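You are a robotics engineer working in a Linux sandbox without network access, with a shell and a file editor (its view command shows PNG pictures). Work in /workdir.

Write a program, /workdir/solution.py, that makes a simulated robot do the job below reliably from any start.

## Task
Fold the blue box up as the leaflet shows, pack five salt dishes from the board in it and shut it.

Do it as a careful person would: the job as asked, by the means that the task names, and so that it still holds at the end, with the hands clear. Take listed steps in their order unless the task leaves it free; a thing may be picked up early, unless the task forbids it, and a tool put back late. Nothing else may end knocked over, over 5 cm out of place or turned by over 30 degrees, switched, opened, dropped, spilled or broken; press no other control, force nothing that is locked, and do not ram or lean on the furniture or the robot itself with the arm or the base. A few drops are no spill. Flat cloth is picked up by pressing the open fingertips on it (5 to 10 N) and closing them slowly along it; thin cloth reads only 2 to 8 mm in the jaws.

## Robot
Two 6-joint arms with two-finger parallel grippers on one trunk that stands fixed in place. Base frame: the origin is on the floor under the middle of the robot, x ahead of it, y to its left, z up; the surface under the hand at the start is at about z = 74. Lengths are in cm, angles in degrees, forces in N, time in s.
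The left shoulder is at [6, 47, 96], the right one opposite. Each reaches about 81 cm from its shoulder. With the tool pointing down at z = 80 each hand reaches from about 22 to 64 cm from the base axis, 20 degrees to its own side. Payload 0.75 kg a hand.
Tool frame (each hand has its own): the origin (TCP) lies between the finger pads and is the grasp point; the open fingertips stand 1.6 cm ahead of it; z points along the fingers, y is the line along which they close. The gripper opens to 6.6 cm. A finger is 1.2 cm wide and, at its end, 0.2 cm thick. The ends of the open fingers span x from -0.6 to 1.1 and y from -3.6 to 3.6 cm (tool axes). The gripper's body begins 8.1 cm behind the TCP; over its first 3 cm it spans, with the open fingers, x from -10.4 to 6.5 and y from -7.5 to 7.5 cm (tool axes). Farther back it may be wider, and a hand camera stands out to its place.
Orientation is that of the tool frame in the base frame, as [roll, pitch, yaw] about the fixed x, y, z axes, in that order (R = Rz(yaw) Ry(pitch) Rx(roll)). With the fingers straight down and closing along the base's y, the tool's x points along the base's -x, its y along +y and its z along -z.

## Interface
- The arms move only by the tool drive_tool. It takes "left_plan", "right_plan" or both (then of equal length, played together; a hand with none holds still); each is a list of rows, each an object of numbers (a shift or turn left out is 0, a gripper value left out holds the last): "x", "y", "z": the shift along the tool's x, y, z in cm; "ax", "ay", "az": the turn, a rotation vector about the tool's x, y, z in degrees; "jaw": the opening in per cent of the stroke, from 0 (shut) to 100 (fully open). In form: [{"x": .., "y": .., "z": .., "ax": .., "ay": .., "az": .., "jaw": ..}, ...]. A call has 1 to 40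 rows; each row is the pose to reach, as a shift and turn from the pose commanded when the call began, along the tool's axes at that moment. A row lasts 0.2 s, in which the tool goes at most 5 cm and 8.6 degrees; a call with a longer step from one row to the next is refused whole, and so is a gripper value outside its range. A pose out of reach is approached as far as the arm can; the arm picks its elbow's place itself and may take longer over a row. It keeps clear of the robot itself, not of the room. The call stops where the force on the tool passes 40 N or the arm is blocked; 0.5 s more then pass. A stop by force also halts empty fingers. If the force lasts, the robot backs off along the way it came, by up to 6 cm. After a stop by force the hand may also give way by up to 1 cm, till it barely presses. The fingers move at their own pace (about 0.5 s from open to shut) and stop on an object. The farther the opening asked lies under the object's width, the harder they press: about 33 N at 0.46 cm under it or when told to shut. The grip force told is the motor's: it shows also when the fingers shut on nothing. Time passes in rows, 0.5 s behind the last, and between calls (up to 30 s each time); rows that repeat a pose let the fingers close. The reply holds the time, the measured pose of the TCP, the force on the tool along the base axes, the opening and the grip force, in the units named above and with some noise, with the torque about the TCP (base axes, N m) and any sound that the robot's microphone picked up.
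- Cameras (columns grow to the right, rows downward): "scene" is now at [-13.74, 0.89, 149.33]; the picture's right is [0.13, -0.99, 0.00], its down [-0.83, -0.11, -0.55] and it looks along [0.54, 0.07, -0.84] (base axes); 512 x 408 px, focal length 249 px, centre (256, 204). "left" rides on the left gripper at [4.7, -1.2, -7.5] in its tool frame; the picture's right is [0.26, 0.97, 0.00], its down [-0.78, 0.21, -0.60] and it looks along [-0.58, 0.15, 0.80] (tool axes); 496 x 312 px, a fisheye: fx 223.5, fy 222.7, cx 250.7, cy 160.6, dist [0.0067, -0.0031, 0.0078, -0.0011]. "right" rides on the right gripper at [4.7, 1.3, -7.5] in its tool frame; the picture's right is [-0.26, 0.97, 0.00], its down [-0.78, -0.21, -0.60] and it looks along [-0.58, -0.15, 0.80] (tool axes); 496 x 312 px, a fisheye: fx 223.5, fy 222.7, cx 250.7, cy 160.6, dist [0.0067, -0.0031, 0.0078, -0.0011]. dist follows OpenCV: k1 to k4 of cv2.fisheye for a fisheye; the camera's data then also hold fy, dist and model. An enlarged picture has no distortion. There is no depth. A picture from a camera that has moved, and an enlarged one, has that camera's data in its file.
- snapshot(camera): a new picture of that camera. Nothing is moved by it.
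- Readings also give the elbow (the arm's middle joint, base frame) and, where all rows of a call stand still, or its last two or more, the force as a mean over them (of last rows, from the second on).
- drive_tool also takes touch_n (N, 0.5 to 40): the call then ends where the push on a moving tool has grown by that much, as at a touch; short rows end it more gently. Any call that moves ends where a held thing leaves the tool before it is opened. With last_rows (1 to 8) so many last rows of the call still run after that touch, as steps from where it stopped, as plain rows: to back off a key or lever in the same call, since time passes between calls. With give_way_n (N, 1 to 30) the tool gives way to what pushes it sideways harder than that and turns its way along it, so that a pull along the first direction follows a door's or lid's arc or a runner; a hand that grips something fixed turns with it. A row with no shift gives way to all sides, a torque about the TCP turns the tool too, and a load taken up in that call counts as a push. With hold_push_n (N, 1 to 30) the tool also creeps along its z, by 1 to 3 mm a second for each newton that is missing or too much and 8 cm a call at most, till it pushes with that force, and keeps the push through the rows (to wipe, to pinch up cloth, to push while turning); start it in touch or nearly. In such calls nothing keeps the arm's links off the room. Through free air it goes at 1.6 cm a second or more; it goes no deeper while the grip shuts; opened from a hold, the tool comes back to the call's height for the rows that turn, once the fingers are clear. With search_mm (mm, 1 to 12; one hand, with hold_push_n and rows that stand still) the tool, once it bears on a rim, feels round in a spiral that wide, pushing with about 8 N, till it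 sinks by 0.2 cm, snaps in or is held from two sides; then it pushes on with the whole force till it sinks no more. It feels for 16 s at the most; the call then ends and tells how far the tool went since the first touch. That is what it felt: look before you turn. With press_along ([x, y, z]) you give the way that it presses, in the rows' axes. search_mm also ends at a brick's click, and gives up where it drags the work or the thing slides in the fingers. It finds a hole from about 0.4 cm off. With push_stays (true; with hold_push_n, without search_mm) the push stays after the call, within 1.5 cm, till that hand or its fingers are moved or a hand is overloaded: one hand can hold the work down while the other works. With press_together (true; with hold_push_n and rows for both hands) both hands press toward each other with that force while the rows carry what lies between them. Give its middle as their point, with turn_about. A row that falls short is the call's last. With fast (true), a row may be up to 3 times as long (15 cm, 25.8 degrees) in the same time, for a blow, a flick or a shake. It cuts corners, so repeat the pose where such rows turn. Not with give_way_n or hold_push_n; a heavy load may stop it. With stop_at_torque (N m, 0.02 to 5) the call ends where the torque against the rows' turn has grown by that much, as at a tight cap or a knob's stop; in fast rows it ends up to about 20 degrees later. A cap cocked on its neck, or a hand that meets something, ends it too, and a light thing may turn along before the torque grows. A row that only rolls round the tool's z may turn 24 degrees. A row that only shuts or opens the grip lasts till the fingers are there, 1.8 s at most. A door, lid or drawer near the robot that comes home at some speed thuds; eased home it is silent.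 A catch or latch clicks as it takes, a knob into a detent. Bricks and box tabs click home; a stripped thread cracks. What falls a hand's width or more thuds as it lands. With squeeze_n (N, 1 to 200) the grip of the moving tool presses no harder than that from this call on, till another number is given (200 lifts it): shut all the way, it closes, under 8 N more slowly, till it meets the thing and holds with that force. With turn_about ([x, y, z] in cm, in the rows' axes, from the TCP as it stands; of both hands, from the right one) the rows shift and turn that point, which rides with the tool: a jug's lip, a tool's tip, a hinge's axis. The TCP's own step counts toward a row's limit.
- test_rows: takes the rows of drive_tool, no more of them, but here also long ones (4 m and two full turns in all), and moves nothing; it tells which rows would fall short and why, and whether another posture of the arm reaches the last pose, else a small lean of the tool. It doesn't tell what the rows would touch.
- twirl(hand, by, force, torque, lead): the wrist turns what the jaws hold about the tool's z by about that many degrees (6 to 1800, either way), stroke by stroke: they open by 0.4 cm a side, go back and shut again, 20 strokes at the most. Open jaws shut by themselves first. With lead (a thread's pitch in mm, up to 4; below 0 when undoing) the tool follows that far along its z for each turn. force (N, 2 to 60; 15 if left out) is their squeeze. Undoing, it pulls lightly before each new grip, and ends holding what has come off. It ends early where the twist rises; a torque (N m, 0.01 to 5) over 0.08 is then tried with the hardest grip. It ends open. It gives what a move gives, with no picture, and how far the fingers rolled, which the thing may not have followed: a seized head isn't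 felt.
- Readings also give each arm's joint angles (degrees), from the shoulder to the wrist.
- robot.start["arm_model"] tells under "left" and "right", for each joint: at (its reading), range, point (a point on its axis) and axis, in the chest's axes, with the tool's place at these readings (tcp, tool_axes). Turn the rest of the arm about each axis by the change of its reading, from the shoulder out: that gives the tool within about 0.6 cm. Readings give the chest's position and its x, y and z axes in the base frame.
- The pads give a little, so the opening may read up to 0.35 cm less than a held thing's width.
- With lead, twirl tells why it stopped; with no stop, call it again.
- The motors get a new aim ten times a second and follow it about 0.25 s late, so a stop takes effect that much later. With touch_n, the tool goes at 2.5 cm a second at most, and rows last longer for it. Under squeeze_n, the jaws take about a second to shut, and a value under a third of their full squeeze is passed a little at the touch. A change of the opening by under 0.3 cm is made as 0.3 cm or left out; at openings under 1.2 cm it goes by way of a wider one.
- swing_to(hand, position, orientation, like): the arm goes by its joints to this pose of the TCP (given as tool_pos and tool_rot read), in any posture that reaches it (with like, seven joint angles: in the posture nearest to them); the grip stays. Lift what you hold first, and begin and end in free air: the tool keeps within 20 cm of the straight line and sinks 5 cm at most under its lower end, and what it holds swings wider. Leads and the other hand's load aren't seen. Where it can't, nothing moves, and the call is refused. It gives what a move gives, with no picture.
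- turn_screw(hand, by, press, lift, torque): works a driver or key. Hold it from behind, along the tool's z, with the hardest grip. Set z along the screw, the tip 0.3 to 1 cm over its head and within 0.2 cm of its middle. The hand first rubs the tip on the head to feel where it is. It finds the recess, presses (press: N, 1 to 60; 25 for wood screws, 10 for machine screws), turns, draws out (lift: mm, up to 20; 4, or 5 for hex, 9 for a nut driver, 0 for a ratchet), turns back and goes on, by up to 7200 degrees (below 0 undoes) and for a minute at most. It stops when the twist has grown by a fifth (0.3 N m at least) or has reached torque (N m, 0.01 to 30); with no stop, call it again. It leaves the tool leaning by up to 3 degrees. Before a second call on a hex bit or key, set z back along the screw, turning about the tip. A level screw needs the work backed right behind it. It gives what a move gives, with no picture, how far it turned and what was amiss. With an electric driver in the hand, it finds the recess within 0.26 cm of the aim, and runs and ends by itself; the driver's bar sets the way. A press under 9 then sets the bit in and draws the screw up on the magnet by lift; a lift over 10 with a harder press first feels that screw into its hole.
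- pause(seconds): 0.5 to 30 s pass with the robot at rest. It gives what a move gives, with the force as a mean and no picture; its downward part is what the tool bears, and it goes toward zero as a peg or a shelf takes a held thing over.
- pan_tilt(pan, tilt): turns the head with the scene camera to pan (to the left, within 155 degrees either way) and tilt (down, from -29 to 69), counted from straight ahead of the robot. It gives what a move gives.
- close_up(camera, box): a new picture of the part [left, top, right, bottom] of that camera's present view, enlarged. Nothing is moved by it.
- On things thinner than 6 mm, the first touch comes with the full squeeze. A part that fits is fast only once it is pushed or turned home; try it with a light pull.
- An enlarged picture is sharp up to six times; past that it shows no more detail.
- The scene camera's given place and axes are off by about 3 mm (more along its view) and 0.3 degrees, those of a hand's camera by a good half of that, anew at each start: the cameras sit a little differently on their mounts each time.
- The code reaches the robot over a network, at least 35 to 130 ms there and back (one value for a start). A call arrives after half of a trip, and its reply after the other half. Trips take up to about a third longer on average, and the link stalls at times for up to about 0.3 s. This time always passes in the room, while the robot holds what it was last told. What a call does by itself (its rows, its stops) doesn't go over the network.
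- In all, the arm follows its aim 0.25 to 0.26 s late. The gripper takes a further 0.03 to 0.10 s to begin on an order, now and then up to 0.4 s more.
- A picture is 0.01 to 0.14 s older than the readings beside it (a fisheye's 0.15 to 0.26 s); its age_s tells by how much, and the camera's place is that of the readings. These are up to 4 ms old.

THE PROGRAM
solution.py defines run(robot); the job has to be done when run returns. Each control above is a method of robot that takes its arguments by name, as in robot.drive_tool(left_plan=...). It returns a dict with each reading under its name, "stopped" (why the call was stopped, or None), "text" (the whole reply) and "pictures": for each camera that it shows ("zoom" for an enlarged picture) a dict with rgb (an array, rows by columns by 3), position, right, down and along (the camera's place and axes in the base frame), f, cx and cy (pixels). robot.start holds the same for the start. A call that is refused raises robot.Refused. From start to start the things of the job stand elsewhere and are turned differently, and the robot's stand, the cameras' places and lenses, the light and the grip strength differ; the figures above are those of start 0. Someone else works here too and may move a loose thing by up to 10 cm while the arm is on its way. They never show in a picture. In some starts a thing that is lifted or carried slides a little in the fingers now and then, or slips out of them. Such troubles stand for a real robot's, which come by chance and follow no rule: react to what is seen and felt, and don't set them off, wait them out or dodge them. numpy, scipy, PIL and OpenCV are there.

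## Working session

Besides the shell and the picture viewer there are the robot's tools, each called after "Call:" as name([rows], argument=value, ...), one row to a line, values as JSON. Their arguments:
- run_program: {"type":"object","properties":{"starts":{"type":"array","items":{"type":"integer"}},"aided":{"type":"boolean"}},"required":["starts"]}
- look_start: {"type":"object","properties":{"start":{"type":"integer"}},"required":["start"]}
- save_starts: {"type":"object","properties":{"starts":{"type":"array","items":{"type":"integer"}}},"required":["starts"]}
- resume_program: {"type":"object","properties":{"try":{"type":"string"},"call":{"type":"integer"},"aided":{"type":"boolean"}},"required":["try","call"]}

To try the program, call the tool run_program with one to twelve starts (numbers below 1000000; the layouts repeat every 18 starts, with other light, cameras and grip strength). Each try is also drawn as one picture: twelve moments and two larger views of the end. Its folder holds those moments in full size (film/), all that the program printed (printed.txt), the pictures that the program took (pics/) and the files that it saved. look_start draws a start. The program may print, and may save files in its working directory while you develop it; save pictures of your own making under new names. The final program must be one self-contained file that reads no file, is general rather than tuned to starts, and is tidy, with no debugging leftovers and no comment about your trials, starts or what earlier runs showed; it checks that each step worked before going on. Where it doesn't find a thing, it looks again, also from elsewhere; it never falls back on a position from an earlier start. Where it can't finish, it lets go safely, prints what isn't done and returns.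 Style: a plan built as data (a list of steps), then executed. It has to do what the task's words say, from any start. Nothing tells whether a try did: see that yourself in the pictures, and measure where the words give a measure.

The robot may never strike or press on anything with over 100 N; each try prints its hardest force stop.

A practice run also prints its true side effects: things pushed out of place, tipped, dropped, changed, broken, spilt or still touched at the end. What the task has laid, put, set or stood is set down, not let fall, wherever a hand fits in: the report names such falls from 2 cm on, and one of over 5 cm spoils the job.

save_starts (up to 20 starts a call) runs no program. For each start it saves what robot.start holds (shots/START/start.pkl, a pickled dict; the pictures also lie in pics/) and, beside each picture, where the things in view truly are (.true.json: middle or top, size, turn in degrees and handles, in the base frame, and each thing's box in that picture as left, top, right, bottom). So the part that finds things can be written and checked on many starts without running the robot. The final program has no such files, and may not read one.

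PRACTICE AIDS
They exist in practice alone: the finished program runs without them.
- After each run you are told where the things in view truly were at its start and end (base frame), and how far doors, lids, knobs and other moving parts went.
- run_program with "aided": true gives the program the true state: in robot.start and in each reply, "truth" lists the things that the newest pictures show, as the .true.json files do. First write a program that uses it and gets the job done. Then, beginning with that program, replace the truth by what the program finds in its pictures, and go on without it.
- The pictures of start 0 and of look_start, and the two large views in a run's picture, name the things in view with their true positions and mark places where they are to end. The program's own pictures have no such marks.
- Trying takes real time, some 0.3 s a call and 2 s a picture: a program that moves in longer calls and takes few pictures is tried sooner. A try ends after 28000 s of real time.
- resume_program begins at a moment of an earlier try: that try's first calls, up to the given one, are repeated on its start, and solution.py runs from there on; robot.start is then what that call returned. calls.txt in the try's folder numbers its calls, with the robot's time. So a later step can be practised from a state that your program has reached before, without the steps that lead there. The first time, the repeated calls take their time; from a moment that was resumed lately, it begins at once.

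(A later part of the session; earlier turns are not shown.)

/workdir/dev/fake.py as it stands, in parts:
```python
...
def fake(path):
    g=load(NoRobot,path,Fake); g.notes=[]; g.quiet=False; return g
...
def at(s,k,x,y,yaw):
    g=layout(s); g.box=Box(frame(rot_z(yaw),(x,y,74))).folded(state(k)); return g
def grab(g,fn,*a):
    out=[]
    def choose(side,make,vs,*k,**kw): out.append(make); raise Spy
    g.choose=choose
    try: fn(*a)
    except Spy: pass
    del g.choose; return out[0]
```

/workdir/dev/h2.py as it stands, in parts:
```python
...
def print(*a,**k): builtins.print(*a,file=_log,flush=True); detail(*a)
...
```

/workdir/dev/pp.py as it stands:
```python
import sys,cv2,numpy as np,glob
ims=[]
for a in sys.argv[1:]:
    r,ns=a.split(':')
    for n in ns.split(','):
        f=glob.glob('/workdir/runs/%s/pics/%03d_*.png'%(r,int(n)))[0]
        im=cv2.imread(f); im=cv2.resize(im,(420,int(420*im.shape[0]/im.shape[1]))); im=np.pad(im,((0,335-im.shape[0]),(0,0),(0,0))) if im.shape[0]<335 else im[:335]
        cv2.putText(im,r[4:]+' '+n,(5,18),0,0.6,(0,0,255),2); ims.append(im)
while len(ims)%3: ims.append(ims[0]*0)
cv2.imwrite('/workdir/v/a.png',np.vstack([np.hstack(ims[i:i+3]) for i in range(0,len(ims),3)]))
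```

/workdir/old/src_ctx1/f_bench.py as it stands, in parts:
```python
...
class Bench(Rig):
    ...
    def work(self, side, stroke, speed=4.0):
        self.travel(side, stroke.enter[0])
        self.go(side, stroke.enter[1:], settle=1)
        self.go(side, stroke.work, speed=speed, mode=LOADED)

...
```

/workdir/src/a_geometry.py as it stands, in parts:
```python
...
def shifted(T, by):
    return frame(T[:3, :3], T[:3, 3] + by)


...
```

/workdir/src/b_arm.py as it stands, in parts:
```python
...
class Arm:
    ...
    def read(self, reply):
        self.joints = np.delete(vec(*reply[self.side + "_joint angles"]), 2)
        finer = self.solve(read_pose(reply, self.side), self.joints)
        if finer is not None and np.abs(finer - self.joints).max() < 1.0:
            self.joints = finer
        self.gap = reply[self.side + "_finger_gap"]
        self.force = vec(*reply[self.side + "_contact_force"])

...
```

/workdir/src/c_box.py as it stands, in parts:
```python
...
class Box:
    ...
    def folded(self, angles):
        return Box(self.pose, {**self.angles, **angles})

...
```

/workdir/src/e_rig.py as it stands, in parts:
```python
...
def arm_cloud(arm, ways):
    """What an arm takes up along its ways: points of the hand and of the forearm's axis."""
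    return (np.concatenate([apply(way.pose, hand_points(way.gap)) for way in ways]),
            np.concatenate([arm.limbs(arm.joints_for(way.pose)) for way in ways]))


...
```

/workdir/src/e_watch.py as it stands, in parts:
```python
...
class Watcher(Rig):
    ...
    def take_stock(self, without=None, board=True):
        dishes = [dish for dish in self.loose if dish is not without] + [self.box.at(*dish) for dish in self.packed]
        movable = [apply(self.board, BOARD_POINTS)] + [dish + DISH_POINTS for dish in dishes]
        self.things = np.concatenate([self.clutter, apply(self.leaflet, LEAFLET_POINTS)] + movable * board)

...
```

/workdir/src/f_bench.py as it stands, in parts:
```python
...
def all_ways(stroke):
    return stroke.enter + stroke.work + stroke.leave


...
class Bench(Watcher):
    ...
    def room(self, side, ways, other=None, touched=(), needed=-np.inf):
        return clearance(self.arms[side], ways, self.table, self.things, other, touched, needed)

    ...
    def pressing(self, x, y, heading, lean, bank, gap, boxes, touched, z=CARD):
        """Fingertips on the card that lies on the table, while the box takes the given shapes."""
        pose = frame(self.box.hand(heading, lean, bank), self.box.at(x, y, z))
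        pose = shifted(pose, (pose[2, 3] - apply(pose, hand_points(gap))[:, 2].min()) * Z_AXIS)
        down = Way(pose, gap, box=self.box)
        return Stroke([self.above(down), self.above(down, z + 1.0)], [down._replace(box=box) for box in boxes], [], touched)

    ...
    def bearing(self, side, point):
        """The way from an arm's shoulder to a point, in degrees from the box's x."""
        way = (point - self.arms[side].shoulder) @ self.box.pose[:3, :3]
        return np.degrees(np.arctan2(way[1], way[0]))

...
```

```bash
cd /workdir; export OMP_NUM_THREADS=1 OPENBLAS_NUM_THREADS=1; cat > /tmp/t1.py <<'EOF'
exec(open('/workdir/dev/fake.py').read())
import multiprocessing as mp
def one(a):
    lay,pose=a; out=[]
    for start,peak in ((-44,125),(-44,100),(70,152)):
      g=at(lay,8,*pose); g.quiet=True; g.box=g.box.folded({'left back ear':start})
      ear=grab(g,g.fold_ear,'left','back')
      for v in product((peak,),(0,-12,12),(0,180)):
        stroke=ear(*v); r0=g.room('right',all_ways(stroke),None,stroke.touched)
        if r0<0.3: continue
        other=arm_cloud(g.arms['right'],all_ways(stroke)[::2]+stroke.work[-1:]); boxes=[w.box for w in stroke.work[::-4]]
        res=[]
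        spots=[(x,y) for x in (-13.5,-11,-8,-4) for y in (11,7,3,-1,-5)]
        for spot in spots:
            best=(-3,None)
            for gap,turn,lean in product((STROKE,),(0,25,-25,50,-50),(12,24,36,42,50)):
                st=g.pressing(*spot,g.bearing('left',g.box.at(*spot,0))+turn,lean,0,gap,boxes,('floor','front','top','inner','back','lid','left wing','tuck'))
                r=g.room('left',all_ways(st),other,st.touched,best[0])
                if r>best[0]: best=r,(turn,lean)
                if r>=1.5: break
            res.append((round(float(best[0]),1),spot,best[1]))
        out.append('  %s %s %.1f %s'%(start,v,r0,[r for r in sorted(res,key=lambda r:-r[0])][:3]))
    return '%s %s\n'%(lay,pose)+'\n'.join(out)
with mp.Pool(2) as p:
    for r in p.imap(one,((1,(34.4,-17,8)),(0,(35,-17,2)),(5,(35,-18.5,0)),(3,(34,-20,2)))): print(r)
EOF
time python3 /tmp/t1.py; grep -h -A3 "^[89].fold_ear" runs/115_*/detail.txt | grep -v "^--" | tr -s ' ' | tr '\n' '|' | sed 's/|8.fold/\n8.fold/g' | cut -c1-330
```

```text
1 (34.4, -17, 8)
  -44 (125, 0, 0) 0.9 [(-0.7, (-4, 7), (50, 36)), (-0.7, (-4, 3), (50, 42)), (-0.9, (-4, 11), (25, 36))]
  -44 (125, 12, 0) 0.3 [(-0.5, (-4, -1), (25, 50)), (-0.6, (-4, 3), (50, 42)), (-0.9, (-4, 11), (25, 36))]
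  -44 (100, 0, 0) 1.5 [(-0.4, (-4, 3), (50, 42)), (-0.5, (-4, 7), (50, 36)), (-0.6, (-8, -1), (-25, 36))]
  -44 (100, 12, 0) 1.5 [(-0.5, (-4, -1), (25, 50)), (-0.6, (-4, 3), (50, 42)), (-0.6, (-4, -5), (0, 50))]
  70 (152, 0, 180) 1.5 [(-0.4, (-4, 3), (50, 42)), (-0.5, (-4, -1), (25, 50)), (-0.9, (-4, 7), (50, 36))]
  70 (152, -12, 180) 1.5 [(-0.5, (-4, 3), (50, 42)), (-0.5, (-4, -1), (0, 36)), (-0.5, (-4, -5), (0, 50))]
  70 (152, 12, 180) 1.5 [(-1.1, (-11, -1), (-25, 42)), (-1.2, (-8, -5), (0, 50)), (-1.3, (-11, 11), (-50, 50))]
0 (35, -17, 2)
  -44 (100, 0, 0) 1.5 [(0.6, (-4, 11), (50, 36)), (0.2, (-4, 3), (50, 42)), (-0.0, (-11, 3), (-50, 24))]
  -44 (100, 12, 0) 1.5 [(0.3, (-4, 11), (50, 36)), (0.0, (-4, -1), (25, 50)), (-0.1, (-11, 7), (-50, 24))]
  70 (152, 0, 180) 1.5 [(0.2, (-4, 3), (50, 42)), (0.0, (-4, -1), (25, 50)), (-0.1, (-4, 11), (50, 42))]
  70 (152, -12, 180) 1.4 [(-0.1, (-4, 11), (50, 42)), (-0.1, (-4, 3), (50, 42)), (-0.2, (-11, 7), (-50, 24))]
  70 (152, 12, 180) 1.5 [(-0.7, (-11, -1), (-25, 50)), (-0.8, (-11, -5), (-25, 50)), (-0.8, (-4, 11), (25, 50))]
5 (35, -18.5, 0)
  -44 (100, 0, 0) 1.5 [(1.0, (-4, 11), (50, 36)), (-0.2, (-11, 11), (-50, 24)), (-0.2, (-8, 7), (25, 12))]
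  -44 (100, 12, 0) 1.5 [(0.3, (-4, 11), (50, 36)), (0.1, (-4, -1), (25, 50)), (0.0, (-11, 7), (-50, 24))]
  70 (152, 0, 180) 1.5 [(0.3, (-4, 11), (50, 42)), (0.1, (-4, -1), (25, 50)), (-0.2, (-8, -1), (-25, 36))]
  70 (152, -12, 180) 1.5 [(0.2, (-4, 11), (50, 42)), (0.1, (-4, -1), (25, 50)), (-0.0, (-4, 3), (25, 50))]
  70 (152, 12, 180) 1.5 [(-0.7, (-13.5, 11), (-50, 42)), (-0.7, (-4, 11), (25, 50)), (-0.8, (-11, 7), (-50, 12))]
3 (34, -20, 2)
  -44 (125, -12, 0) 0.4 [(-0.3, (-4, 11), (25, 36)), (-0.7, (-4, 7), (50, 42)), (-1.0, (-8, 11), (-25, 50))]
  -44 (100, 0, 0) 1.5 [(-0.1, (-4, 11), (25, 36)), (-0.3, (-4, 7), (50, 36)), (-0.5, (-11, 11), (-50, 36))]
  -44 (100, -12, 0) 0.4 [(-0.1, (-4, 11), (0, 36)), (-0.3, (-11, 11), (-50, 36)), (-0.3, (-4, 7), (50, 36))]
  -44 (100, 12, 0) 1.5 [(-0.3, (-4, 7), (50, 36)), (-0.4, (-4, 11), (50, 36)), (-0.6, (-11, 11), (-50, 36))]
  70 (152, 0, 180) 1.5 [(-0.4, (-4, 11), (50, 36)), (-0.4, (-4, 7), (50, 36)), (-0.8, (-4, -1), (25, 50))]
  70 (152, -12, 180) 1.5 [(-0.3, (-4, 7), (50, 36)), (-0.4, (-4, 11), (50, 36)), (-0.5, (-11, 7), (-50, 36))]
  70 (152, 12, 180) 1.5 [(-1.2, (-11, 11), (-50, 42)), (-1.2, (-8, 11), (-25, 50)), (-1.2, (-4, 7), (25, 50))]
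8.fold_ear c216| right ear 0.8 [152, -12, 180]| [230] (30.9 -14.5 -16) lbe=75| [233] ERR lbe 82/75|9.fold_ear c233| right slide 1.5 [0, 0]| [242] (34.4 -16.9 2) | right ear 1.2 [125, -12, 0]
8.fold_ear c183| right ear 0.7 [125, 0, 0]| [197] (32.8 -16.0 5) ls=91 lbe=72| right ear 1.5 [152, 0, 180]|9.fold_ear c209| right slide 1.5 [0, 0]| right ear 1.1 [152, 0, 0]| [230] (35.6 -16.9 1) lfe=55
8.fold_ear c207| right ear 1.5 [152, 0, 180]| [222] (32.9 -16.3 -2) lbe=86|9.fold_ear c222| right ear 0.8 [100, -12, 0]| [235] lfe=57| right ear 0.8 [152, 0, 0]
8.fold_ear c228| right ear 1.5 [100, 0, 0]| [242] (33.1 -16.2 0) ls=92 lbe=55| right ear 1.5 [152, 0, 180]|9.fold_ear c254| right slide 1.5 [0, 0]| right ear 1.3 [125, -12, 0]| [275] (35.1 -16.1 4) ls=92 lfe=71
8.fold_ear c222| right ear 1.5 [100, 0, 0]| [236] (34.0 -17.3 -2) ls=92 lbe=57| right ear 1.5 [152, 0, 180]|9.fold_ear c248| right ear 0.9 [152, 0, 0]| [261] (36.1 -16.2 7) ls=92 lfe=80|10.crease_by_lever c261
8.fold_ear c207| right ear 1.5 [100, 0, 0]| [220] (33.7 -15.9 0) lbe=56| right ear 1.5 [152, 0, 180]|9.fold_ear c232| right ear 1.4 [125, -12, 0]| [245] (33.2 -15.3 -2) ls=92 lfe=71| right ear 0.7 [152, 0, 0]
8.fold_ear c223| right ear 1.5 [100, 0, 0]| [237] (34.5 -16.3 -0) ls=92 lbe=56| right ear 1.5 [152, 0, 180]|9.fold_ear c271| right ear 0.9 [152, 0, 0]| [284] (35.7 -14.9 5) lfe=80|10.crease_by_lever c284
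8.fold_ear c236| right ear 0.9 [152, 0, 180]| [249] (32.9 -15.6 -6) lbe=84|9.fold_ear c249| right ear 1.0 [152, 0, 0]| [262] (35.6 -15.2 3) lfe=81|10.crease_by_lever c265
8.fold_ear c213| right ear 0.8 [125, -12, 0]| [227] ls=92 lbe=72| right ear 1.5 [152, 0, 180]|9.fold_ear c239| right ear 1.5 [152, 0, 0]| [252] (35.5 -18.9 0) lfe=83|10.crease_by_lever c252
8.fold_ear c254| right ear 0.9 [125, 0, 0]| [268] (30.6 -14.6 -22) ls=92 lfe=-30 lbe=54| right slide 1.1 [0, 0]|9.fold_ear c291| right ear 1.4 [152, 0, 0]| [304] (36.0 -16.2 5) lfe=84|10.crease_by_lever c304
8.fold_ear c271| right ear 1.4 [152, 0, 180]| [285] (31.9 -15.6 -8) lbe=82|9.fold_ear c288| right ear 0.8 [152, 0, 0]| [301] (34.9 -14.6 3) lfe=80 MISFIT 21| [304] MISFIT 17
8.fold_ear c182| right ear 1.5 [152, 0, 180]| [196] (32.0 -15.2 -17) lbe=86|9.fold_ear c196| right ear 1.5 [152, 0, 0]| [209] (33.2 -14.8 -12) lfe=86|10.crease_by_lever c209|
real	0m40.309s
user	1m7.558s
sys	0m0.160s
```

```bash
cd /workdir; export OMP_NUM_THREADS=1 OPENBLAS_NUM_THREADS=1; cat > /tmp/t1.py <<'EOF'
exec(open('/workdir/dev/fake.py').read())
import multiprocessing as mp
end=sys.argv[1]
def one(pose):
    g=at(0,8,*pose); g.quiet=True; g.leaflet=shifted(g.leaflet,(10,0,0)); g.take_stock()
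    if end=='back': g.box=g.box.folded({'left front ear':86})
    ear=grab(g,g.fold_ear,'left',end); out=[]
    for v in product((152,),(0,-12,12),(0,180)):
        stroke=ear(*v); r0=g.room('right',all_ways(stroke),None,stroke.touched,0.3)
        if r0<0.3: continue
        other=arm_cloud(g.arms['right'],all_ways(stroke)[::2]+stroke.work[-1:]); boxes=[w.box for w in stroke.work[::-4]]
        best=(-1,None)
        spots=[(-12,8),(-12,4),(-12,0),(-8.5,8),(-8.5,3),(-4,7),(-4,3),(-4,-1)] if end=='back' else [(16,8),(19,8),(12,8),(16,4)]
        for spot,turn,lean in product(spots,(0,25,-25,50,-50),(12,24,36,42)):
            st=g.pressing(*spot,g.bearing('left',g.box.at(*spot,0))+turn,lean,0,STROKE,boxes,('floor','front','top','inner','back','lid','left wing','tuck'))
            r=g.room('left',all_ways(st),other,st.touched,best[0])
            if r>best[0]: best=round(float(r),1),(spot,turn,lean)
            if r>=1.5: break
        out.append('%s %.1f %s'%(v[1:],r0,best))
    return '%s '%(pose,)+' | '.join(out) if out else ''
with mp.Pool(2) as p:
    for r in p.imap(one,list(product((33,35,37),(-17,-20,-23),(-30,-20,-10,0,10)))):
        if r: print(r)
EOF
time python3 /tmp/t1.py back
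```

```text
(33, -17, -30) (0, 180) 1.5 (1.1, ((-12, 8), -25, 42)) | (-12, 180) 1.5 (1.1, ((-12, 8), -25, 42))
(33, -17, -20) (0, 180) 1.5 (0.3, ((-4, 3), 50, 36)) | (-12, 180) 1.5 (-0.2, ((-4, 3), 50, 42))
(33, -17, -10) (0, 180) 1.5 (-0.4, ((-4, 3), 50, 36)) | (-12, 180) 1.5 (-0.6, ((-4, 7), 50, 42))
(33, -20, -30) (0, 180) 1.5 (1.1, ((-12, 8), -25, 42)) | (-12, 180) 1.5 (1.0, ((-12, 8), -25, 42)) | (12, 180) 1.5 (1.1, ((-12, 8), -25, 42))
(33, -20, -20) (0, 180) 1.5 (0.1, ((-12, 8), -50, 24)) | (-12, 180) 1.5 (-0.4, ((-8.5, 8), 25, 24)) | (12, 180) 1.2 (-0.3, ((-12, 0), -50, 42))
(33, -20, -10) (0, 180) 0.7 (-0.5, ((-4, 7), 50, 42)) | (-12, 180) 1.5 (-0.6, ((-4, 7), 50, 42)) | (12, 180) 0.4 (-1, None)
(33, -23, -30) (0, 180) 1.5 (1.2, ((-12, 8), -25, 42)) | (-12, 180) 1.5 (0.9, ((-12, 8), -25, 42)) | (12, 180) 1.5 (1.2, ((-12, 8), -25, 42))
(33, -23, -20) (0, 180) 1.5 (0.0, ((-12, 8), -50, 24)) | (-12, 180) 1.5 (-0.4, ((-8.5, 8), 25, 24)) | (12, 180) 1.5 (-0.5, ((-8.5, 8), 0, 36))
(33, -23, -10) (-12, 180) 0.5 (-1, None)
(35, -17, -30) (0, 180) 1.5 (1.5, ((-12, 8), 0, 12)) | (-12, 180) 1.0 (1.3, ((-12, 8), -25, 42))
(35, -17, -20) (0, 180) 1.5 (1.0, ((-12, 8), -25, 42)) | (-12, 180) 0.8 (0.2, ((-12, 8), -25, 42))
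(35, -17, -10) (0, 180) 1.2 (0.1, ((-4, 3), 50, 42)) | (-12, 180) 1.0 (-0.1, ((-4, 3), 50, 42))
(35, -20, -30) (0, 180) 1.5 (1.5, ((-12, 8), 0, 12)) | (-12, 180) 1.5 (1.3, ((-8.5, 8), 25, 42)) | (12, 180) 0.4 (1.5, ((-12, 8), -25, 42))
(35, -20, -20) (0, 180) 1.5 (1.0, ((-12, 8), -25, 42)) | (-12, 180) 1.5 (0.1, ((-12, 8), -25, 42))
(35, -20, -10) (-12, 180) 1.1 (-0.5, ((-4, 7), 50, 42))
(35, -23, -30) (0, 180) 1.5 (1.5, ((-12, 8), -25, 36)) | (-12, 180) 1.5 (1.3, ((-8.5, 8), 25, 42)) | (12, 180) 1.5 (1.5, ((-12, 8), -25, 42))
(35, -23, -20) (0, 180) 1.5 (1.1, ((-12, 8), -25, 42)) | (-12, 180) 1.5 (-0.0, ((-12, 8), -25, 42)) | (12, 180) 1.5 (0.8, ((-12, 8), -25, 42))
(37, -17, -30) (0, 180) 0.9 (1.5, ((-12, 8), 0, 12))
(37, -17, -20) (0, 180) 0.6 (1.5, ((-12, 8), -25, 36))
(37, -17, -10) (0, 180) 0.6 (1.0, ((-12, 8), -25, 42))
(37, -20, -30) (0, 180) 1.5 (1.5, ((-12, 8), 0, 12)) | (-12, 180) 1.3 (1.5, ((-8.5, 8), 25, 42))
(37, -20, -20) (0, 180) 1.5 (1.5, ((-12, 8), -25, 36)) | (-12, 180) 1.3 (1.2, ((-8.5, 8), 50, 36))
(37, -20, -10) (-12, 180) 0.3 (0.3, ((-8.5, 8), 25, 36))
(37, -23, -30) (0, 180) 1.5 (1.5, ((-12, 8), 0, 24)) | (-12, 180) 1.5 (1.5, ((-8.5, 8), 25, 42)) | (12, 180) 0.5 (1.5, ((-12, 8), -25, 42))
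(37, -23, -20) (0, 180) 1.5 (1.5, ((-12, 8), -25, 36)) | (-12, 180) 1.5 (1.1, ((-8.5, 8), 50, 42))
real	0m16.625s
user	0m31.627s
sys	0m0.157s
```

```bash
cd /workdir; export OMP_NUM_THREADS=1 OPENBLAS_NUM_THREADS=1; time python3 /tmp/t1.py front | cut -c1-170
```

```text
(33, -17, -30) (0, 0) 1.5 (-1, None) | (-12, 0) 1.5 (-1, None) | (12, 0) 1.5 (-1, None)
(33, -17, -20) (0, 0) 1.5 (-1, None) | (-12, 0) 1.5 (-1, None) | (12, 0) 1.5 (-1, None)
(33, -17, -10) (0, 0) 1.5 (-0.8, ((12, 8), -25, 42)) | (-12, 0) 1.4 (-1, None)
(33, -17, 0) (0, 0) 0.4 (0.1, ((16, 8), 0, 36)) | (-12, 0) 0.5 (0.0, ((16, 8), -25, 42))
(33, -20, -30) (0, 0) 1.5 (-1, None) | (-12, 0) 1.5 (-1, None) | (12, 0) 1.5 (-1, None)
(33, -20, -20) (0, 0) 1.5 (-1, None) | (-12, 0) 1.5 (-1, None) | (12, 0) 1.5 (-1, None)
(33, -20, -10) (0, 0) 1.5 (-1, None) | (-12, 0) 1.4 (-1, None)
(33, -20, 0) (0, 0) 0.4 (-0.1, ((12, 8), -25, 42)) | (-12, 0) 0.5 (-1.0, ((16, 8), 0, 42))
(33, -23, -30) (0, 0) 1.5 (-1, None) | (-12, 0) 1.5 (-1, None) | (12, 0) 1.5 (-1, None)
(33, -23, -20) (0, 0) 1.5 (-1, None) | (-12, 0) 1.5 (-1, None) | (12, 0) 1.5 (-1, None)
(33, -23, -10) (0, 0) 1.5 (-1, None) | (-12, 0) 1.4 (-1, None)
(33, -23, 0) (0, 0) 0.4 (-1, None) | (-12, 0) 0.5 (-1, None)
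(35, -17, -30) (0, 0) 1.5 (-1, None) | (-12, 0) 1.5 (-1, None) | (12, 0) 1.5 (-1, None)
(35, -17, -20) (0, 0) 1.5 (-1, None) | (-12, 0) 1.5 (-1, None) | (12, 0) 1.5 (-1, None)
(35, -17, -10) (0, 0) 1.5 (-1, None) | (-12, 0) 1.5 (-1, None) | (12, 0) 1.5 (-1, None)
(35, -17, 0) (0, 0) 1.5 (-0.2, ((12, 8), -25, 42)) | (-12, 0) 0.5 (-0.9, ((16, 8), 0, 42))
(35, -17, 10) (0, 0) 0.4 (1.4, ((19, 8), 0, 42)) | (-12, 0) 0.5 (1.4, ((19, 8), 0, 42))
(35, -20, -30) (0, 0) 1.5 (-1, None) | (-12, 0) 1.5 (-1, None) | (12, 0) 1.5 (-1, None)
(35, -20, -20) (0, 0) 1.5 (-1, None) | (-12, 0) 1.5 (-1, None) | (12, 0) 1.5 (-1, None)
(35, -20, -10) (0, 0) 1.5 (-1, None) | (-12, 0) 1.5 (-1, None) | (12, 0) 1.5 (-1, None)
(35, -20, 0) (0, 0) 1.5 (-1, None) | (-12, 0) 0.5 (-1, None)
(35, -20, 10) (0, 0) 0.4 (0.3, ((12, 8), -25, 36)) | (-12, 0) 0.5 (-0.3, ((19, 8), 0, 42))
(35, -23, -30) (0, 0) 1.5 (-1, None) | (-12, 0) 1.5 (-1, None) | (12, 0) 1.5 (-1, None)
(35, -23, -20) (0, 0) 1.5 (-1, None) | (-12, 0) 1.5 (-1, None) | (12, 0) 1.5 (-1, None)
(35, -23, -10) (0, 0) 1.5 (-1, None) | (-12, 0) 1.5 (-1, None) | (12, 0) 1.5 (-1, None)
(35, -23, 0) (0, 0) 1.5 (-1, None) | (-12, 0) 0.5 (-1, None)
(35, -23, 10) (0, 0) 0.4 (-1.0, ((12, 8), 0, 42)) | (-12, 0) 0.5 (-1, None)
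(37, -17, -30) (0, 0) 1.5 (-1, None) | (-12, 0) 1.5 (-1, None) | (12, 0) 1.1 (-1, None)
(37, -17, -20) (0, 0) 1.5 (-1, None) | (-12, 0) 1.5 (-1, None) | (12, 0) 1.5 (-1, None)
(37, -17, -10) (0, 0) 1.5 (-1, None) | (-12, 0) 1.5 (-1, None) | (12, 0) 1.5 (-1, None)
(37, -17, 0) (0, 0) 1.5 (-0.3, ((12, 8), -25, 42)) | (-12, 0) 1.5 (-1, None) | (12, 0) 1.5 (-0.9, ((12, 8), -25, 42))
(37, -17, 10) (0, 0) 1.5 (0.8, ((19, 8), 0, 42)) | (-12, 0) 0.5 (0.8, ((19, 8), 0, 42))
(37, -20, -30) (0, 0) 1.5 (-1, None) | (-12, 0) 1.5 (-1, None) | (12, 0) 1.5 (-1, None)
(37, -20, -20) (0, 0) 1.5 (-1, None) | (-12, 0) 1.5 (-1, None) | (12, 0) 1.5 (-1, None)
(37, -20, -10) (0, 0) 1.5 (-1, None) | (-12, 0) 1.5 (-1, None) | (12, 0) 1.5 (-1, None)
(37, -20, 0) (0, 0) 1.5 (-1, None) | (-12, 0) 1.5 (-1, None) | (12, 0) 1.5 (-1, None)
(37, -20, 10) (0, 0) 1.5 (0.2, ((12, 8), -25, 42)) | (-12, 0) 0.5 (-0.6, ((16, 8), 0, 42))
(37, -23, -30) (0, 0) 1.5 (-1, None) | (-12, 0) 1.5 (-1, None) | (12, 0) 1.5 (-1, None)
(37, -23, -20) (0, 0) 1.5 (-1, None) | (-12, 0) 1.5 (-1, None) | (12, 0) 1.5 (-1, None)
(37, -23, -10) (0, 0) 1.5 (-1, None) | (-12, 0) 1.5 (-1, None) | (12, 0) 1.5 (-1, None)
(37, -23, 0) (0, 0) 1.5 (-1, None) | (-12, 0) 1.5 (-1, None) | (12, 0) 1.5 (-1, None)
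(37, -23, 10) (0, 0) 1.5 (-1, None) | (-12, 0) 0.5 (-1, None)
real	0m8.265s
user	0m15.258s
sys	0m0.120s
```

```bash
cd /workdir; awk '/^17\./{f=1} /^20\./{f=0} f' runs/115_start70/detail.txt | cut -c1-200 | grep -v "take \|put "; cat src/d_with_track.py
```

```text
17.fold_tuck c378
   right turning 1.5 [[115, 45], 4, 0, 0]
   left rest 1.5 [90, -9, 25, -25]
  [386] lid=31
  [397] tuck=67
18.pack_dish c397
   dishes 5+0 
   gap 3.74
   gap 3.74
  [414] back=36
   gap 3.74
   right slide 1.5 [-3, 5]
  [423]  ERR top -9/91 inner 112/88
   gap 3.14
   gap 3.14
   trouble a dish is not held
   gap 3.94
   gap 3.94
   gap 3.94
   dishes 4+1 
19.pack_dish c464
  [467]  ERR top -8/90 inner 112/89
   gap 3.84
   gap 3.84
   gap 3.84
  [487]  ERR top -8/90 inner 112/89
   gap 3.95
   gap 3.95
   gap 3.95
   dishes 3+2 
# ---------------------------------------------------------------- following the box

def rim_samples(spacing=0.55):
    """Points along the panels' edges, each crease once: panel, point, direction, and whether it is on the crease."""
    rows = []
    for k, (name, (parent, point, axis, outline)) in enumerate(PANELS.items()):
        corners = np.array(outline, float)
        for a, b in zip(corners, np.roll(corners, -1, 0)):
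            count = int(np.linalg.norm(b - a) / spacing)
            for p in (a + (b - a) * (i + 0.5) / count for i in range(count)):
                beside = p + 0.1 * np.array([(1, 0), (-1, 0), (0, 1), (0, -1)])
                joined = [other for other in PANELS if other != name and on_panel(other, beside).any()]
                if not joined or parent in joined:
                    rows.append([k, *p, CARD / 2, *unit(b - a), 0, bool(joined)])
    rows = np.array(rows)
    return rows[:, 0].astype(int), rows[:, 1:4], rows[:, 4:7], rows[:, 7] > 0


def face_corners():
    """The panels' outlines in short pieces, since a fisheye bends them: panel and point."""
    rows = []
    for k, (_, _, _, outline) in enumerate(PANELS.values()):
        corners = np.array(outline, float)
        for a, b in zip(corners, np.roll(corners, -1, 0)):
            rows += [[k, *p, 0] for p in np.linspace(a, b, int(np.linalg.norm(b - a) / 2.5) + 1, endpoint=False)]
    return np.array(rows)[:, 0].astype(int), np.array(rows)[:, 1:]


RIM_PANEL, RIM_POINT, RIM_ALONG, RIM_CREASE = rim_samples()
FACE_PANEL, FACE_POINT = face_corners()
FACE_STARTS = np.flatnonzero(np.diff(FACE_PANEL)) + 1


class Evidence:
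    """What a view tells for and against a shape of the box. Grey, the colour of the robot, tells nothing."""

    def __init__(self, view, middle, leaflet):
        self.view, self.eye, self.weight = view, view.pose[:3, 3], 1.0 if view.dist is None else 0.4
        scale = min(view.focal[0] / np.linalg.norm(middle - self.eye), 16.0)
        hue, light = [cv2.GaussianBlur(layer, (0, 0), 0.7) for layer in (view.hue, view.colour.max(2))]
        card = cv2.morphologyEx(np.clip((hue - 0.11) / 0.1, 0, 1), cv2.MORPH_CLOSE, disc(3))
        printed = cv2.fillPoly(np.zeros(hue.shape, np.float32), [np.int32(view.project(leaflet))], 1)
        plain = np.maximum(np.clip((-0.07 - hue) / 0.05, 0, 1) * np.clip((light - 65) / 30, 0, 1), printed * (light > 170))
        self.area = np.float32(card * (1 - printed) - plain * (1 - card)) / scale ** 2
        self.within = cv2.erode(card, disc(2)) * (1 - printed)
        smooth = cv2.GaussianBlur(np.log(view.colour + 20), (0, 0), 0.6)
        down, right = [slope * self.within[..., None] for slope in np.gradient(smooth, axis=(0, 1))]
        self.grain = cv2.GaussianBlur(np.dstack([(a * b).mean(2) for a, b in ((down, down), (right, right), (down, right))]),
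                                      (0, 0), 1.2)

    def covered(self, frames, eyes):
        """The card that the panels cover less the table that they cover, in square cm."""
        corners = place(frames, FACE_PANEL, FACE_POINT + np.outer(eyes[FACE_PANEL, 2] > 0, CARD * Z_AXIS))
        mask = np.zeros(self.area.shape, np.uint8)
        for outline in np.split(np.int32(16 * np.clip(self.view.project(corners), -3e3, 3e3) - 8), FACE_STARTS):
            cv2.fillPoly(mask, [outline], 1, shift=4)
        return cv2.mean(self.area, mask)[0] * cv2.countNonZero(mask)

    def edges(self, frames, eyes):
        """How well the panels' unhidden edges agree with the lines within the card."""
        points = place(frames, RIM_PANEL, RIM_POINT)
        pixels = self.view.project(points)
        keep = np.flatnonzero(self.view.holds(pixels))
        keep = keep[self.within[pixels[keep, 1].astype(int), pixels[keep, 0].astype(int)] > 0.5]
        sights = (points[keep] - self.eye) @ frames[:, :3, :3]
        share = (CARD / 2 - eyes[:, 2:]) / np.where(sights[..., 2] == 0, 1e-9, sights[..., 2])
        cell = np.clip((eyes[:, None, :2] + share[..., None] * sights[..., :2] + (17, 19)) * GRID, 0,
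                       np.array(PANEL_MASKS.shape[1:]) - 1).astype(int)
        before = (share > 0) & ((1 - share) * np.linalg.norm(sights[0], axis=1) > 0.4)
        keep = keep[~(before & PANEL_MASKS[np.arange(len(frames))[:, None], cell[..., 0], cell[..., 1]]).any(0)]
        if not len(keep):
            return 0.0
        ahead = place(frames, RIM_PANEL[keep], RIM_POINT[keep] + 0.1 * RIM_ALONG[keep])
        u, v = unit(self.view.project(ahead) - pixels[keep]).T
        grain = cv2.remap(self.grain, np.float32(pixels[keep] - 0.5)[None], None, cv2.INTER_LINEAR)[0]
        across = np.sqrt(np.maximum(grain[:, 0] * u * u + grain[:, 1] * v * v - 2 * grain[:, 2] * u * v, 0))
        return (across / (across + 0.08) - np.where(RIM_CREASE[keep], 0.15, 0.3)).sum()

    def score(self, frames, edges=0.5):
        eyes = np.einsum("kji,kj->ki", frames[:, :3, :3], self.eye - frames[:, :3, 3])
        return self.weight * (self.covered(frames, eyes) + edges * self.edges(frames, eyes))

    def misfit(self, box):
        """The area in which the picture and the box's outline disagree."""
        return np.maximum(self.area, 0).sum() - self.score(box.stack(), 0) / self.weight


CREASE_RANGES = {"side": (-5, 115), "ear": (-70, 115), "front": (-5, 100), "top": (-10, 110), "inner": (-10, 115),
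                 "back": (-5, 100), "lid": (-10, 105), "wing": (-20, 115), "tuck": (-25, 115)}
CHAINS = (("front", "top"), ("top", "inner"), ("back", "lid"), ("lid", "tuck"))


def follow_box(box, evidence, expect, far=False):
    """The place and shape of the box that fit the evidence best. Creases keep their angles, or take the expected
    ones, unless the pictures speak against it. A state is the shift in x and y, the turn, and the angles."""
    old, new = [vec(0, 0, 0, *[each.angles[name] for name in CREASES]) for each in (box, box.folded(expect))]
    loose = np.array([bool(expect)] * 3 + [name in expect for name in CREASES])
    low, high = np.array([(-15, 15), (-15, 15), (-60, 60)] + [CREASE_RANGES[name.split()[-1]] for name in CREASES]).T
    ways = np.diag([1, 1, 4] + [10] * len(CREASES))
    placing, folding, worked = ways[:3], ways[3:], ways[3:][loose[3:]]
    pairs = [folding[CREASES.index(a)] - share * folding[CREASES.index(b)] for a, b in CHAINS for share in (1, 2)]

    def shape(x):
        return Box(box.pose @ frame(rot_z(x[2]), (*x[:2], 0)), zip(CREASES, x[3:]))

    def rated(x):
        frames, change = shape(x).stack(), np.minimum(np.abs(x - new), np.abs(x - old)) / ways.diagonal()
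        doubt = np.where(loose, 0.25 * np.log1p((change / 1.2) ** 2), 0.8 * np.log1p((change / 0.3) ** 2))
        return sum(each.score(frames) for each in evidence) - doubt.sum(), tuple(x)

    def attempt(best, moves):
        return max([best] + [rated(x) for x in best[1] + moves if np.all((x >= low) & (x <= high))])

    def scan(best, ways, reach, step):
        for way in ways:
            best = attempt(best, np.outer(np.arange(-reach, reach + step / 2, step), way))
        return best

    def climb(best, ways, sizes):
        for size in sizes:
            was = -np.inf
            while best[0] > was + 0.05:
                was = best[0]
                for way in ways:
                    best = attempt(best, np.outer((-size, size), way))
        return best

    best = max(rated(new), rated(old))
    if far:
        best = attempt(best, np.array(list(product(*[np.arange(-12, 13, 3)] * 2, (-6, -3, 0, 3, 6)))) @ placing)
    starts = {best, climb(best, placing, (2.4, 0.8, 0.3))}
    best = max(climb(scan(start, worked, 15, 0.35), [*folding, *placing], (0.3,)) for start in starts)
    if expect or far:
        best = scan(climb(best, [*worked, *placing], (0.15,)), [*folding, *pairs], 10 if far else 3.6, 0.4)
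    best = climb(climb(best, [*ways, *pairs], (0.15,)), [*placing, *worked], (0.06,))
    return shape(vec(*best[1]))
```

```bash
cd /workdir; awk '/^18\./{f=1} /^19\./{f=0} f' runs/115_start70/detail.txt | cut -c1-200 | tr -s ' ' | tr '\n' '|'; echo; ls runs/115_start70/pics | grep png | awk -F_ '$1>440 && $1<530' | tr '\n' ' ';  sed -n '397,464p' runs/115_start70/calls.txt | awk '{printf "%s:%s ", $1,substr($4,1,2)}'; grep -n "def find_dishes" -A48 src/d_vision.py
```

```text
18.pack_dish c397| dishes 5+0 | left take 0.9 [-48.0]| left take 0.8 [-48.0]| left take 0.6 [-23.0]| left take 0.6 [2.0]| left take 0.6 [-23.0]| left take 0.9 [-41.6]| left take 0.7 [-41.6]| left take 0.7 [-41.6]| left take 0.7 [-66.6]| left take 0.6 [-16.6]| left take 0.9 [-44.1]| left take 0.7 [-44.1]| left take 0.7 [-19.1]| left take 0.6 [-19.1]| left take 0.6 [-19.1]| left take 0.9 [-37.2]| left take 0.7 [-37.2]| left take 0.7 [-12.2]| left take 0.7 [-12.2]| left take 0.6 [-12.2]| left take 0.9 [-32.1]| left take 0.7 [-32.1]| left take 0.6 [-32.1]| left take 0.6 [-7.1]| left take 0.6 [-7.1]| right take 0.6 [38.2]| right take 0.6 [63.2]| right take 0.5 [57.3]| right take 1.5 [63.9]| right put 0.6 [105.7]| left take 0.9 [-48.0]| left put 1.5 [-61.9]| gap 3.74| gap 3.74| [414] back=36| gap 3.74| right slide 1.5 [-3, 5]| [423] ERR top -9/91 inner 112/88| left take 1.5 [-62.0]| left take 1.5 [-62.0]| left take 1.1 [-62.0]| left take 0.7 [-37.0]| left take 1.5 [-87.0]| left take 0.9 [-41.7]| left take 0.7 [-41.7]| left take 0.7 [-41.7]| left take 0.6 [-16.7]| left take 0.6 [-16.7]| left take 0.9 [-44.1]| left take 0.7 [-44.1]| left take 0.7 [-19.1]| left take 0.7 [-19.1]| left take 0.6 [-19.1]| left take 0.9 [-37.2]| left take 0.7 [-37.2]| left take 0.7 [-12.2]| left take 0.7 [-12.2]| left take 0.6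 [-12.2]| left take 0.9 [-32.0]| left take 0.7 [-32.0]| left take 0.6 [-32.0]| left take 0.6 [-7.0]| left take 0.6 [-7.0]| right take 1.5 [64.1]| right put 0.7 [78.6]| gap 3.14| gap 3.14| trouble a dish is not held| left take 1.5 [-56.2]| left take 1.5 [-56.2]| left take 1.5 [-56.2]| left take 1.5 [-31.2]| left take 1.5 [-31.2]| left take 0.9 [-41.7]| left take 0.7 [-91.7]| left take 0.7 [-91.7]| left take 0.7 [-66.7]| left take 0.6 [-16.7]| left take 0.9 [-44.1]| left take 0.7 [-94.1]| left take 0.7 [5.9]| left take 0.8 [-94.1]| left take 0.8 [-94.1]| left take 0.9 [-37.2]| left take 0.7 [-37.2]| left take 0.7 [-12.2]| left take 0.7 [-62.2]| left take 0.7 [-62.2]| left take 0.9 [-32.0]| left take 0.7 [-7.0]| left take 0.7 [-82.0]| left take 0.6 [-57.0]| left take 0.6 [-82.0]| right take 0.6 [8.0]| right put 0.7 [78.5]| gap 3.94| gap 3.94| gap 3.94| dishes 4+1 |
444_zoom.png 446_left.png 448_right.png 453_zoom.png 456_zoom.png 458_left.png 466_zoom.png 472_zoom.png 473_zoom.png 475_zoom.png 482_zoom.png 485_zoom.png 487_zoom.png 489_right.png 494_zoom.png 495_zoom.png 498_zoom.png 500_zoom.png 502_right.png 510_zoom.png 517_zoom.png 518_zoom.png 519_zoom.png 521_zoom.png 523_left.png 397:sn 398:dr 399:dr 400:dr 401:dr 402:cl 403:dr 404:cl 405:pa 406:sn 407:dr 408:dr 409:dr 410:dr 411:dr 412:dr 413:dr 414:cl 415:dr 416:dr 417:dr 418:dr 419:dr 420:cl 421:cl 422:dr 423:cl 424:dr 425:dr 426:dr 427:dr 428:pa 429:dr 430:cl 431:dr 432:cl 433:dr 434:cl 435:pa 436:sn 437:dr 438:dr 439:dr 440:dr 441:cl 442:cl 443:dr 444:dr 445:cl 446:dr 447:cl 448:pa 449:sn 450:dr 451:dr 452:dr 453:dr 454:dr 455:dr 456:dr 457:cl 458:dr 459:dr 460:dr 461:dr 462:dr 463:cl 464:cl 218:def find_dishes(view, level):
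219-    """The middles of the dishes' undersides, taking all to stand on this level: the widest discs in the green,
220-    to which its pale highlights are counted."""
221-    red, green, blue = np.moveaxis(np.log(view.colour + 4), 2, 0)
222-    pale, cell = (green - red > -0.02) & (blue - green < 0.07) & (green > 3.6), 0.125
223-    deep = pale & (green - red > 0.06) & (2 * green - red - blue > 0.17)
224-    grid = np.stack(np.meshgrid(np.arange(10, 80, cell), np.arange(-50, 55, cell), indexing="ij"), -1)
225-    pixels = view.project(np.dstack([grid, np.full(grid.shape[:2], level + 0.72 * DISH_HEIGHT)]))
226-    pale, deep = [np.uint8((view.sample(np.float32(mask), pixels) > 0.5) & view.holds(pixels, 0)) for mask in (pale, deep)]
227-    green = cv2.morphologyEx(pale & cv2.dilate(deep, disc(12)), cv2.MORPH_CLOSE, disc(3))
228-    green = binary_fill_holes(green)
229-    depth = cv2.GaussianBlur(cv2.distanceTransform(green.astype(np.uint8), cv2.DIST_L2, 5), (0, 0), 3) * cell
230-    dishes = []
231-    while depth.max() > 0.55 * DISH_RADIUS:
232-        near = np.linalg.norm(grid - grid[np.unravel_index(depth.argmax(), depth.shape)], axis=2)
233-        top = (near < 1.0) * np.clip(depth - 0.8 * depth.max(), 0, None)
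234-        if deep[near < DISH_RADIUS].mean() > 0.2:
235-            dishes.append(vec(*np.tensordot(top, grid) / top.sum(), level))
236-        depth[near < 1.6 * DISH_RADIUS] = 0
237-    return dishes
238-
239-
240-def find_clutter(view, table):
241-    """Points of what lies about and is far redder than the table."""
242-    red = top_view(view, (view.hue < -0.36) & (view.colour[..., 0] > 120), table) > 0.5
243-    cells = MAP[cv2.morphologyEx(np.uint8(red), cv2.MORPH_OPEN, disc(2)) > 0][::3]
244-    return np.c_[cells, np.full(len(cells), table + 3.0)]
245-
246-
247-def find_board(view, table, around):
248-    """The frame of the board's top: the oblong near a point across whose outline the picture gets lighter."""
249-    light = cv2.GaussianBlur(np.log(view.colour[..., 1] + 10), (0, 0), 1.0)
250-    slope = np.array(np.gradient(top_view(view, light, table + BOARD_SIZE[2] / 2)))
251-    slope /= np.hypot(*slope) + 0.08
252-    outflow = np.gradient(slope[0], axis=0) + np.gradient(slope[1], axis=1)
253-    _, pose = match_shape(outflow, lambda x, y: (abs(x) < BOARD_SIZE[0] / 2 + 0.1) & (abs(y) < BOARD_SIZE[1] / 2 + 0.3),
254-                          np.arange(0, 180, 1.5), 0, np.linalg.norm(MAP - around[:2], axis=2) < 11)
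255-    return shifted(pose, (table + BOARD_SIZE[2]) * Z_AXIS)
256-
257-
258-def find_leaflet(view, box):
259-    """The frame of the leaflet's lower edge: where the table's colour ends and a white and blue sheet begins."""
260-    table = box.pose[2, 3]
261-    hue, light = top_view(view, view.hue, table), top_view(view, view.colour.min(2), table)
262-    points = np.c_[MAP.reshape(-1, 2), np.full(hue.size, table)]
263-    blank = cKDTree(box.points()[0]).query(points)[0].reshape(hue.shape) < 1.2
264-    sheet = np.clip((hue + 0.11) / 0.04, -1, 1)
265-    sheet[blank | ((sheet > 0) & (hue < 0.13) & (light < 150))] = 0
266-    _, pose = match_shape(sheet, lambda x, y: (x > 0) & (x < 4) & (abs(y) < LEAFLET_WIDTH / 2), range(-40, 40, 2), 5,
```

```bash
cd /workdir; python3 dev/pp.py 115_start70:472,487,489,494,500,502
```

```text
(no output)
```

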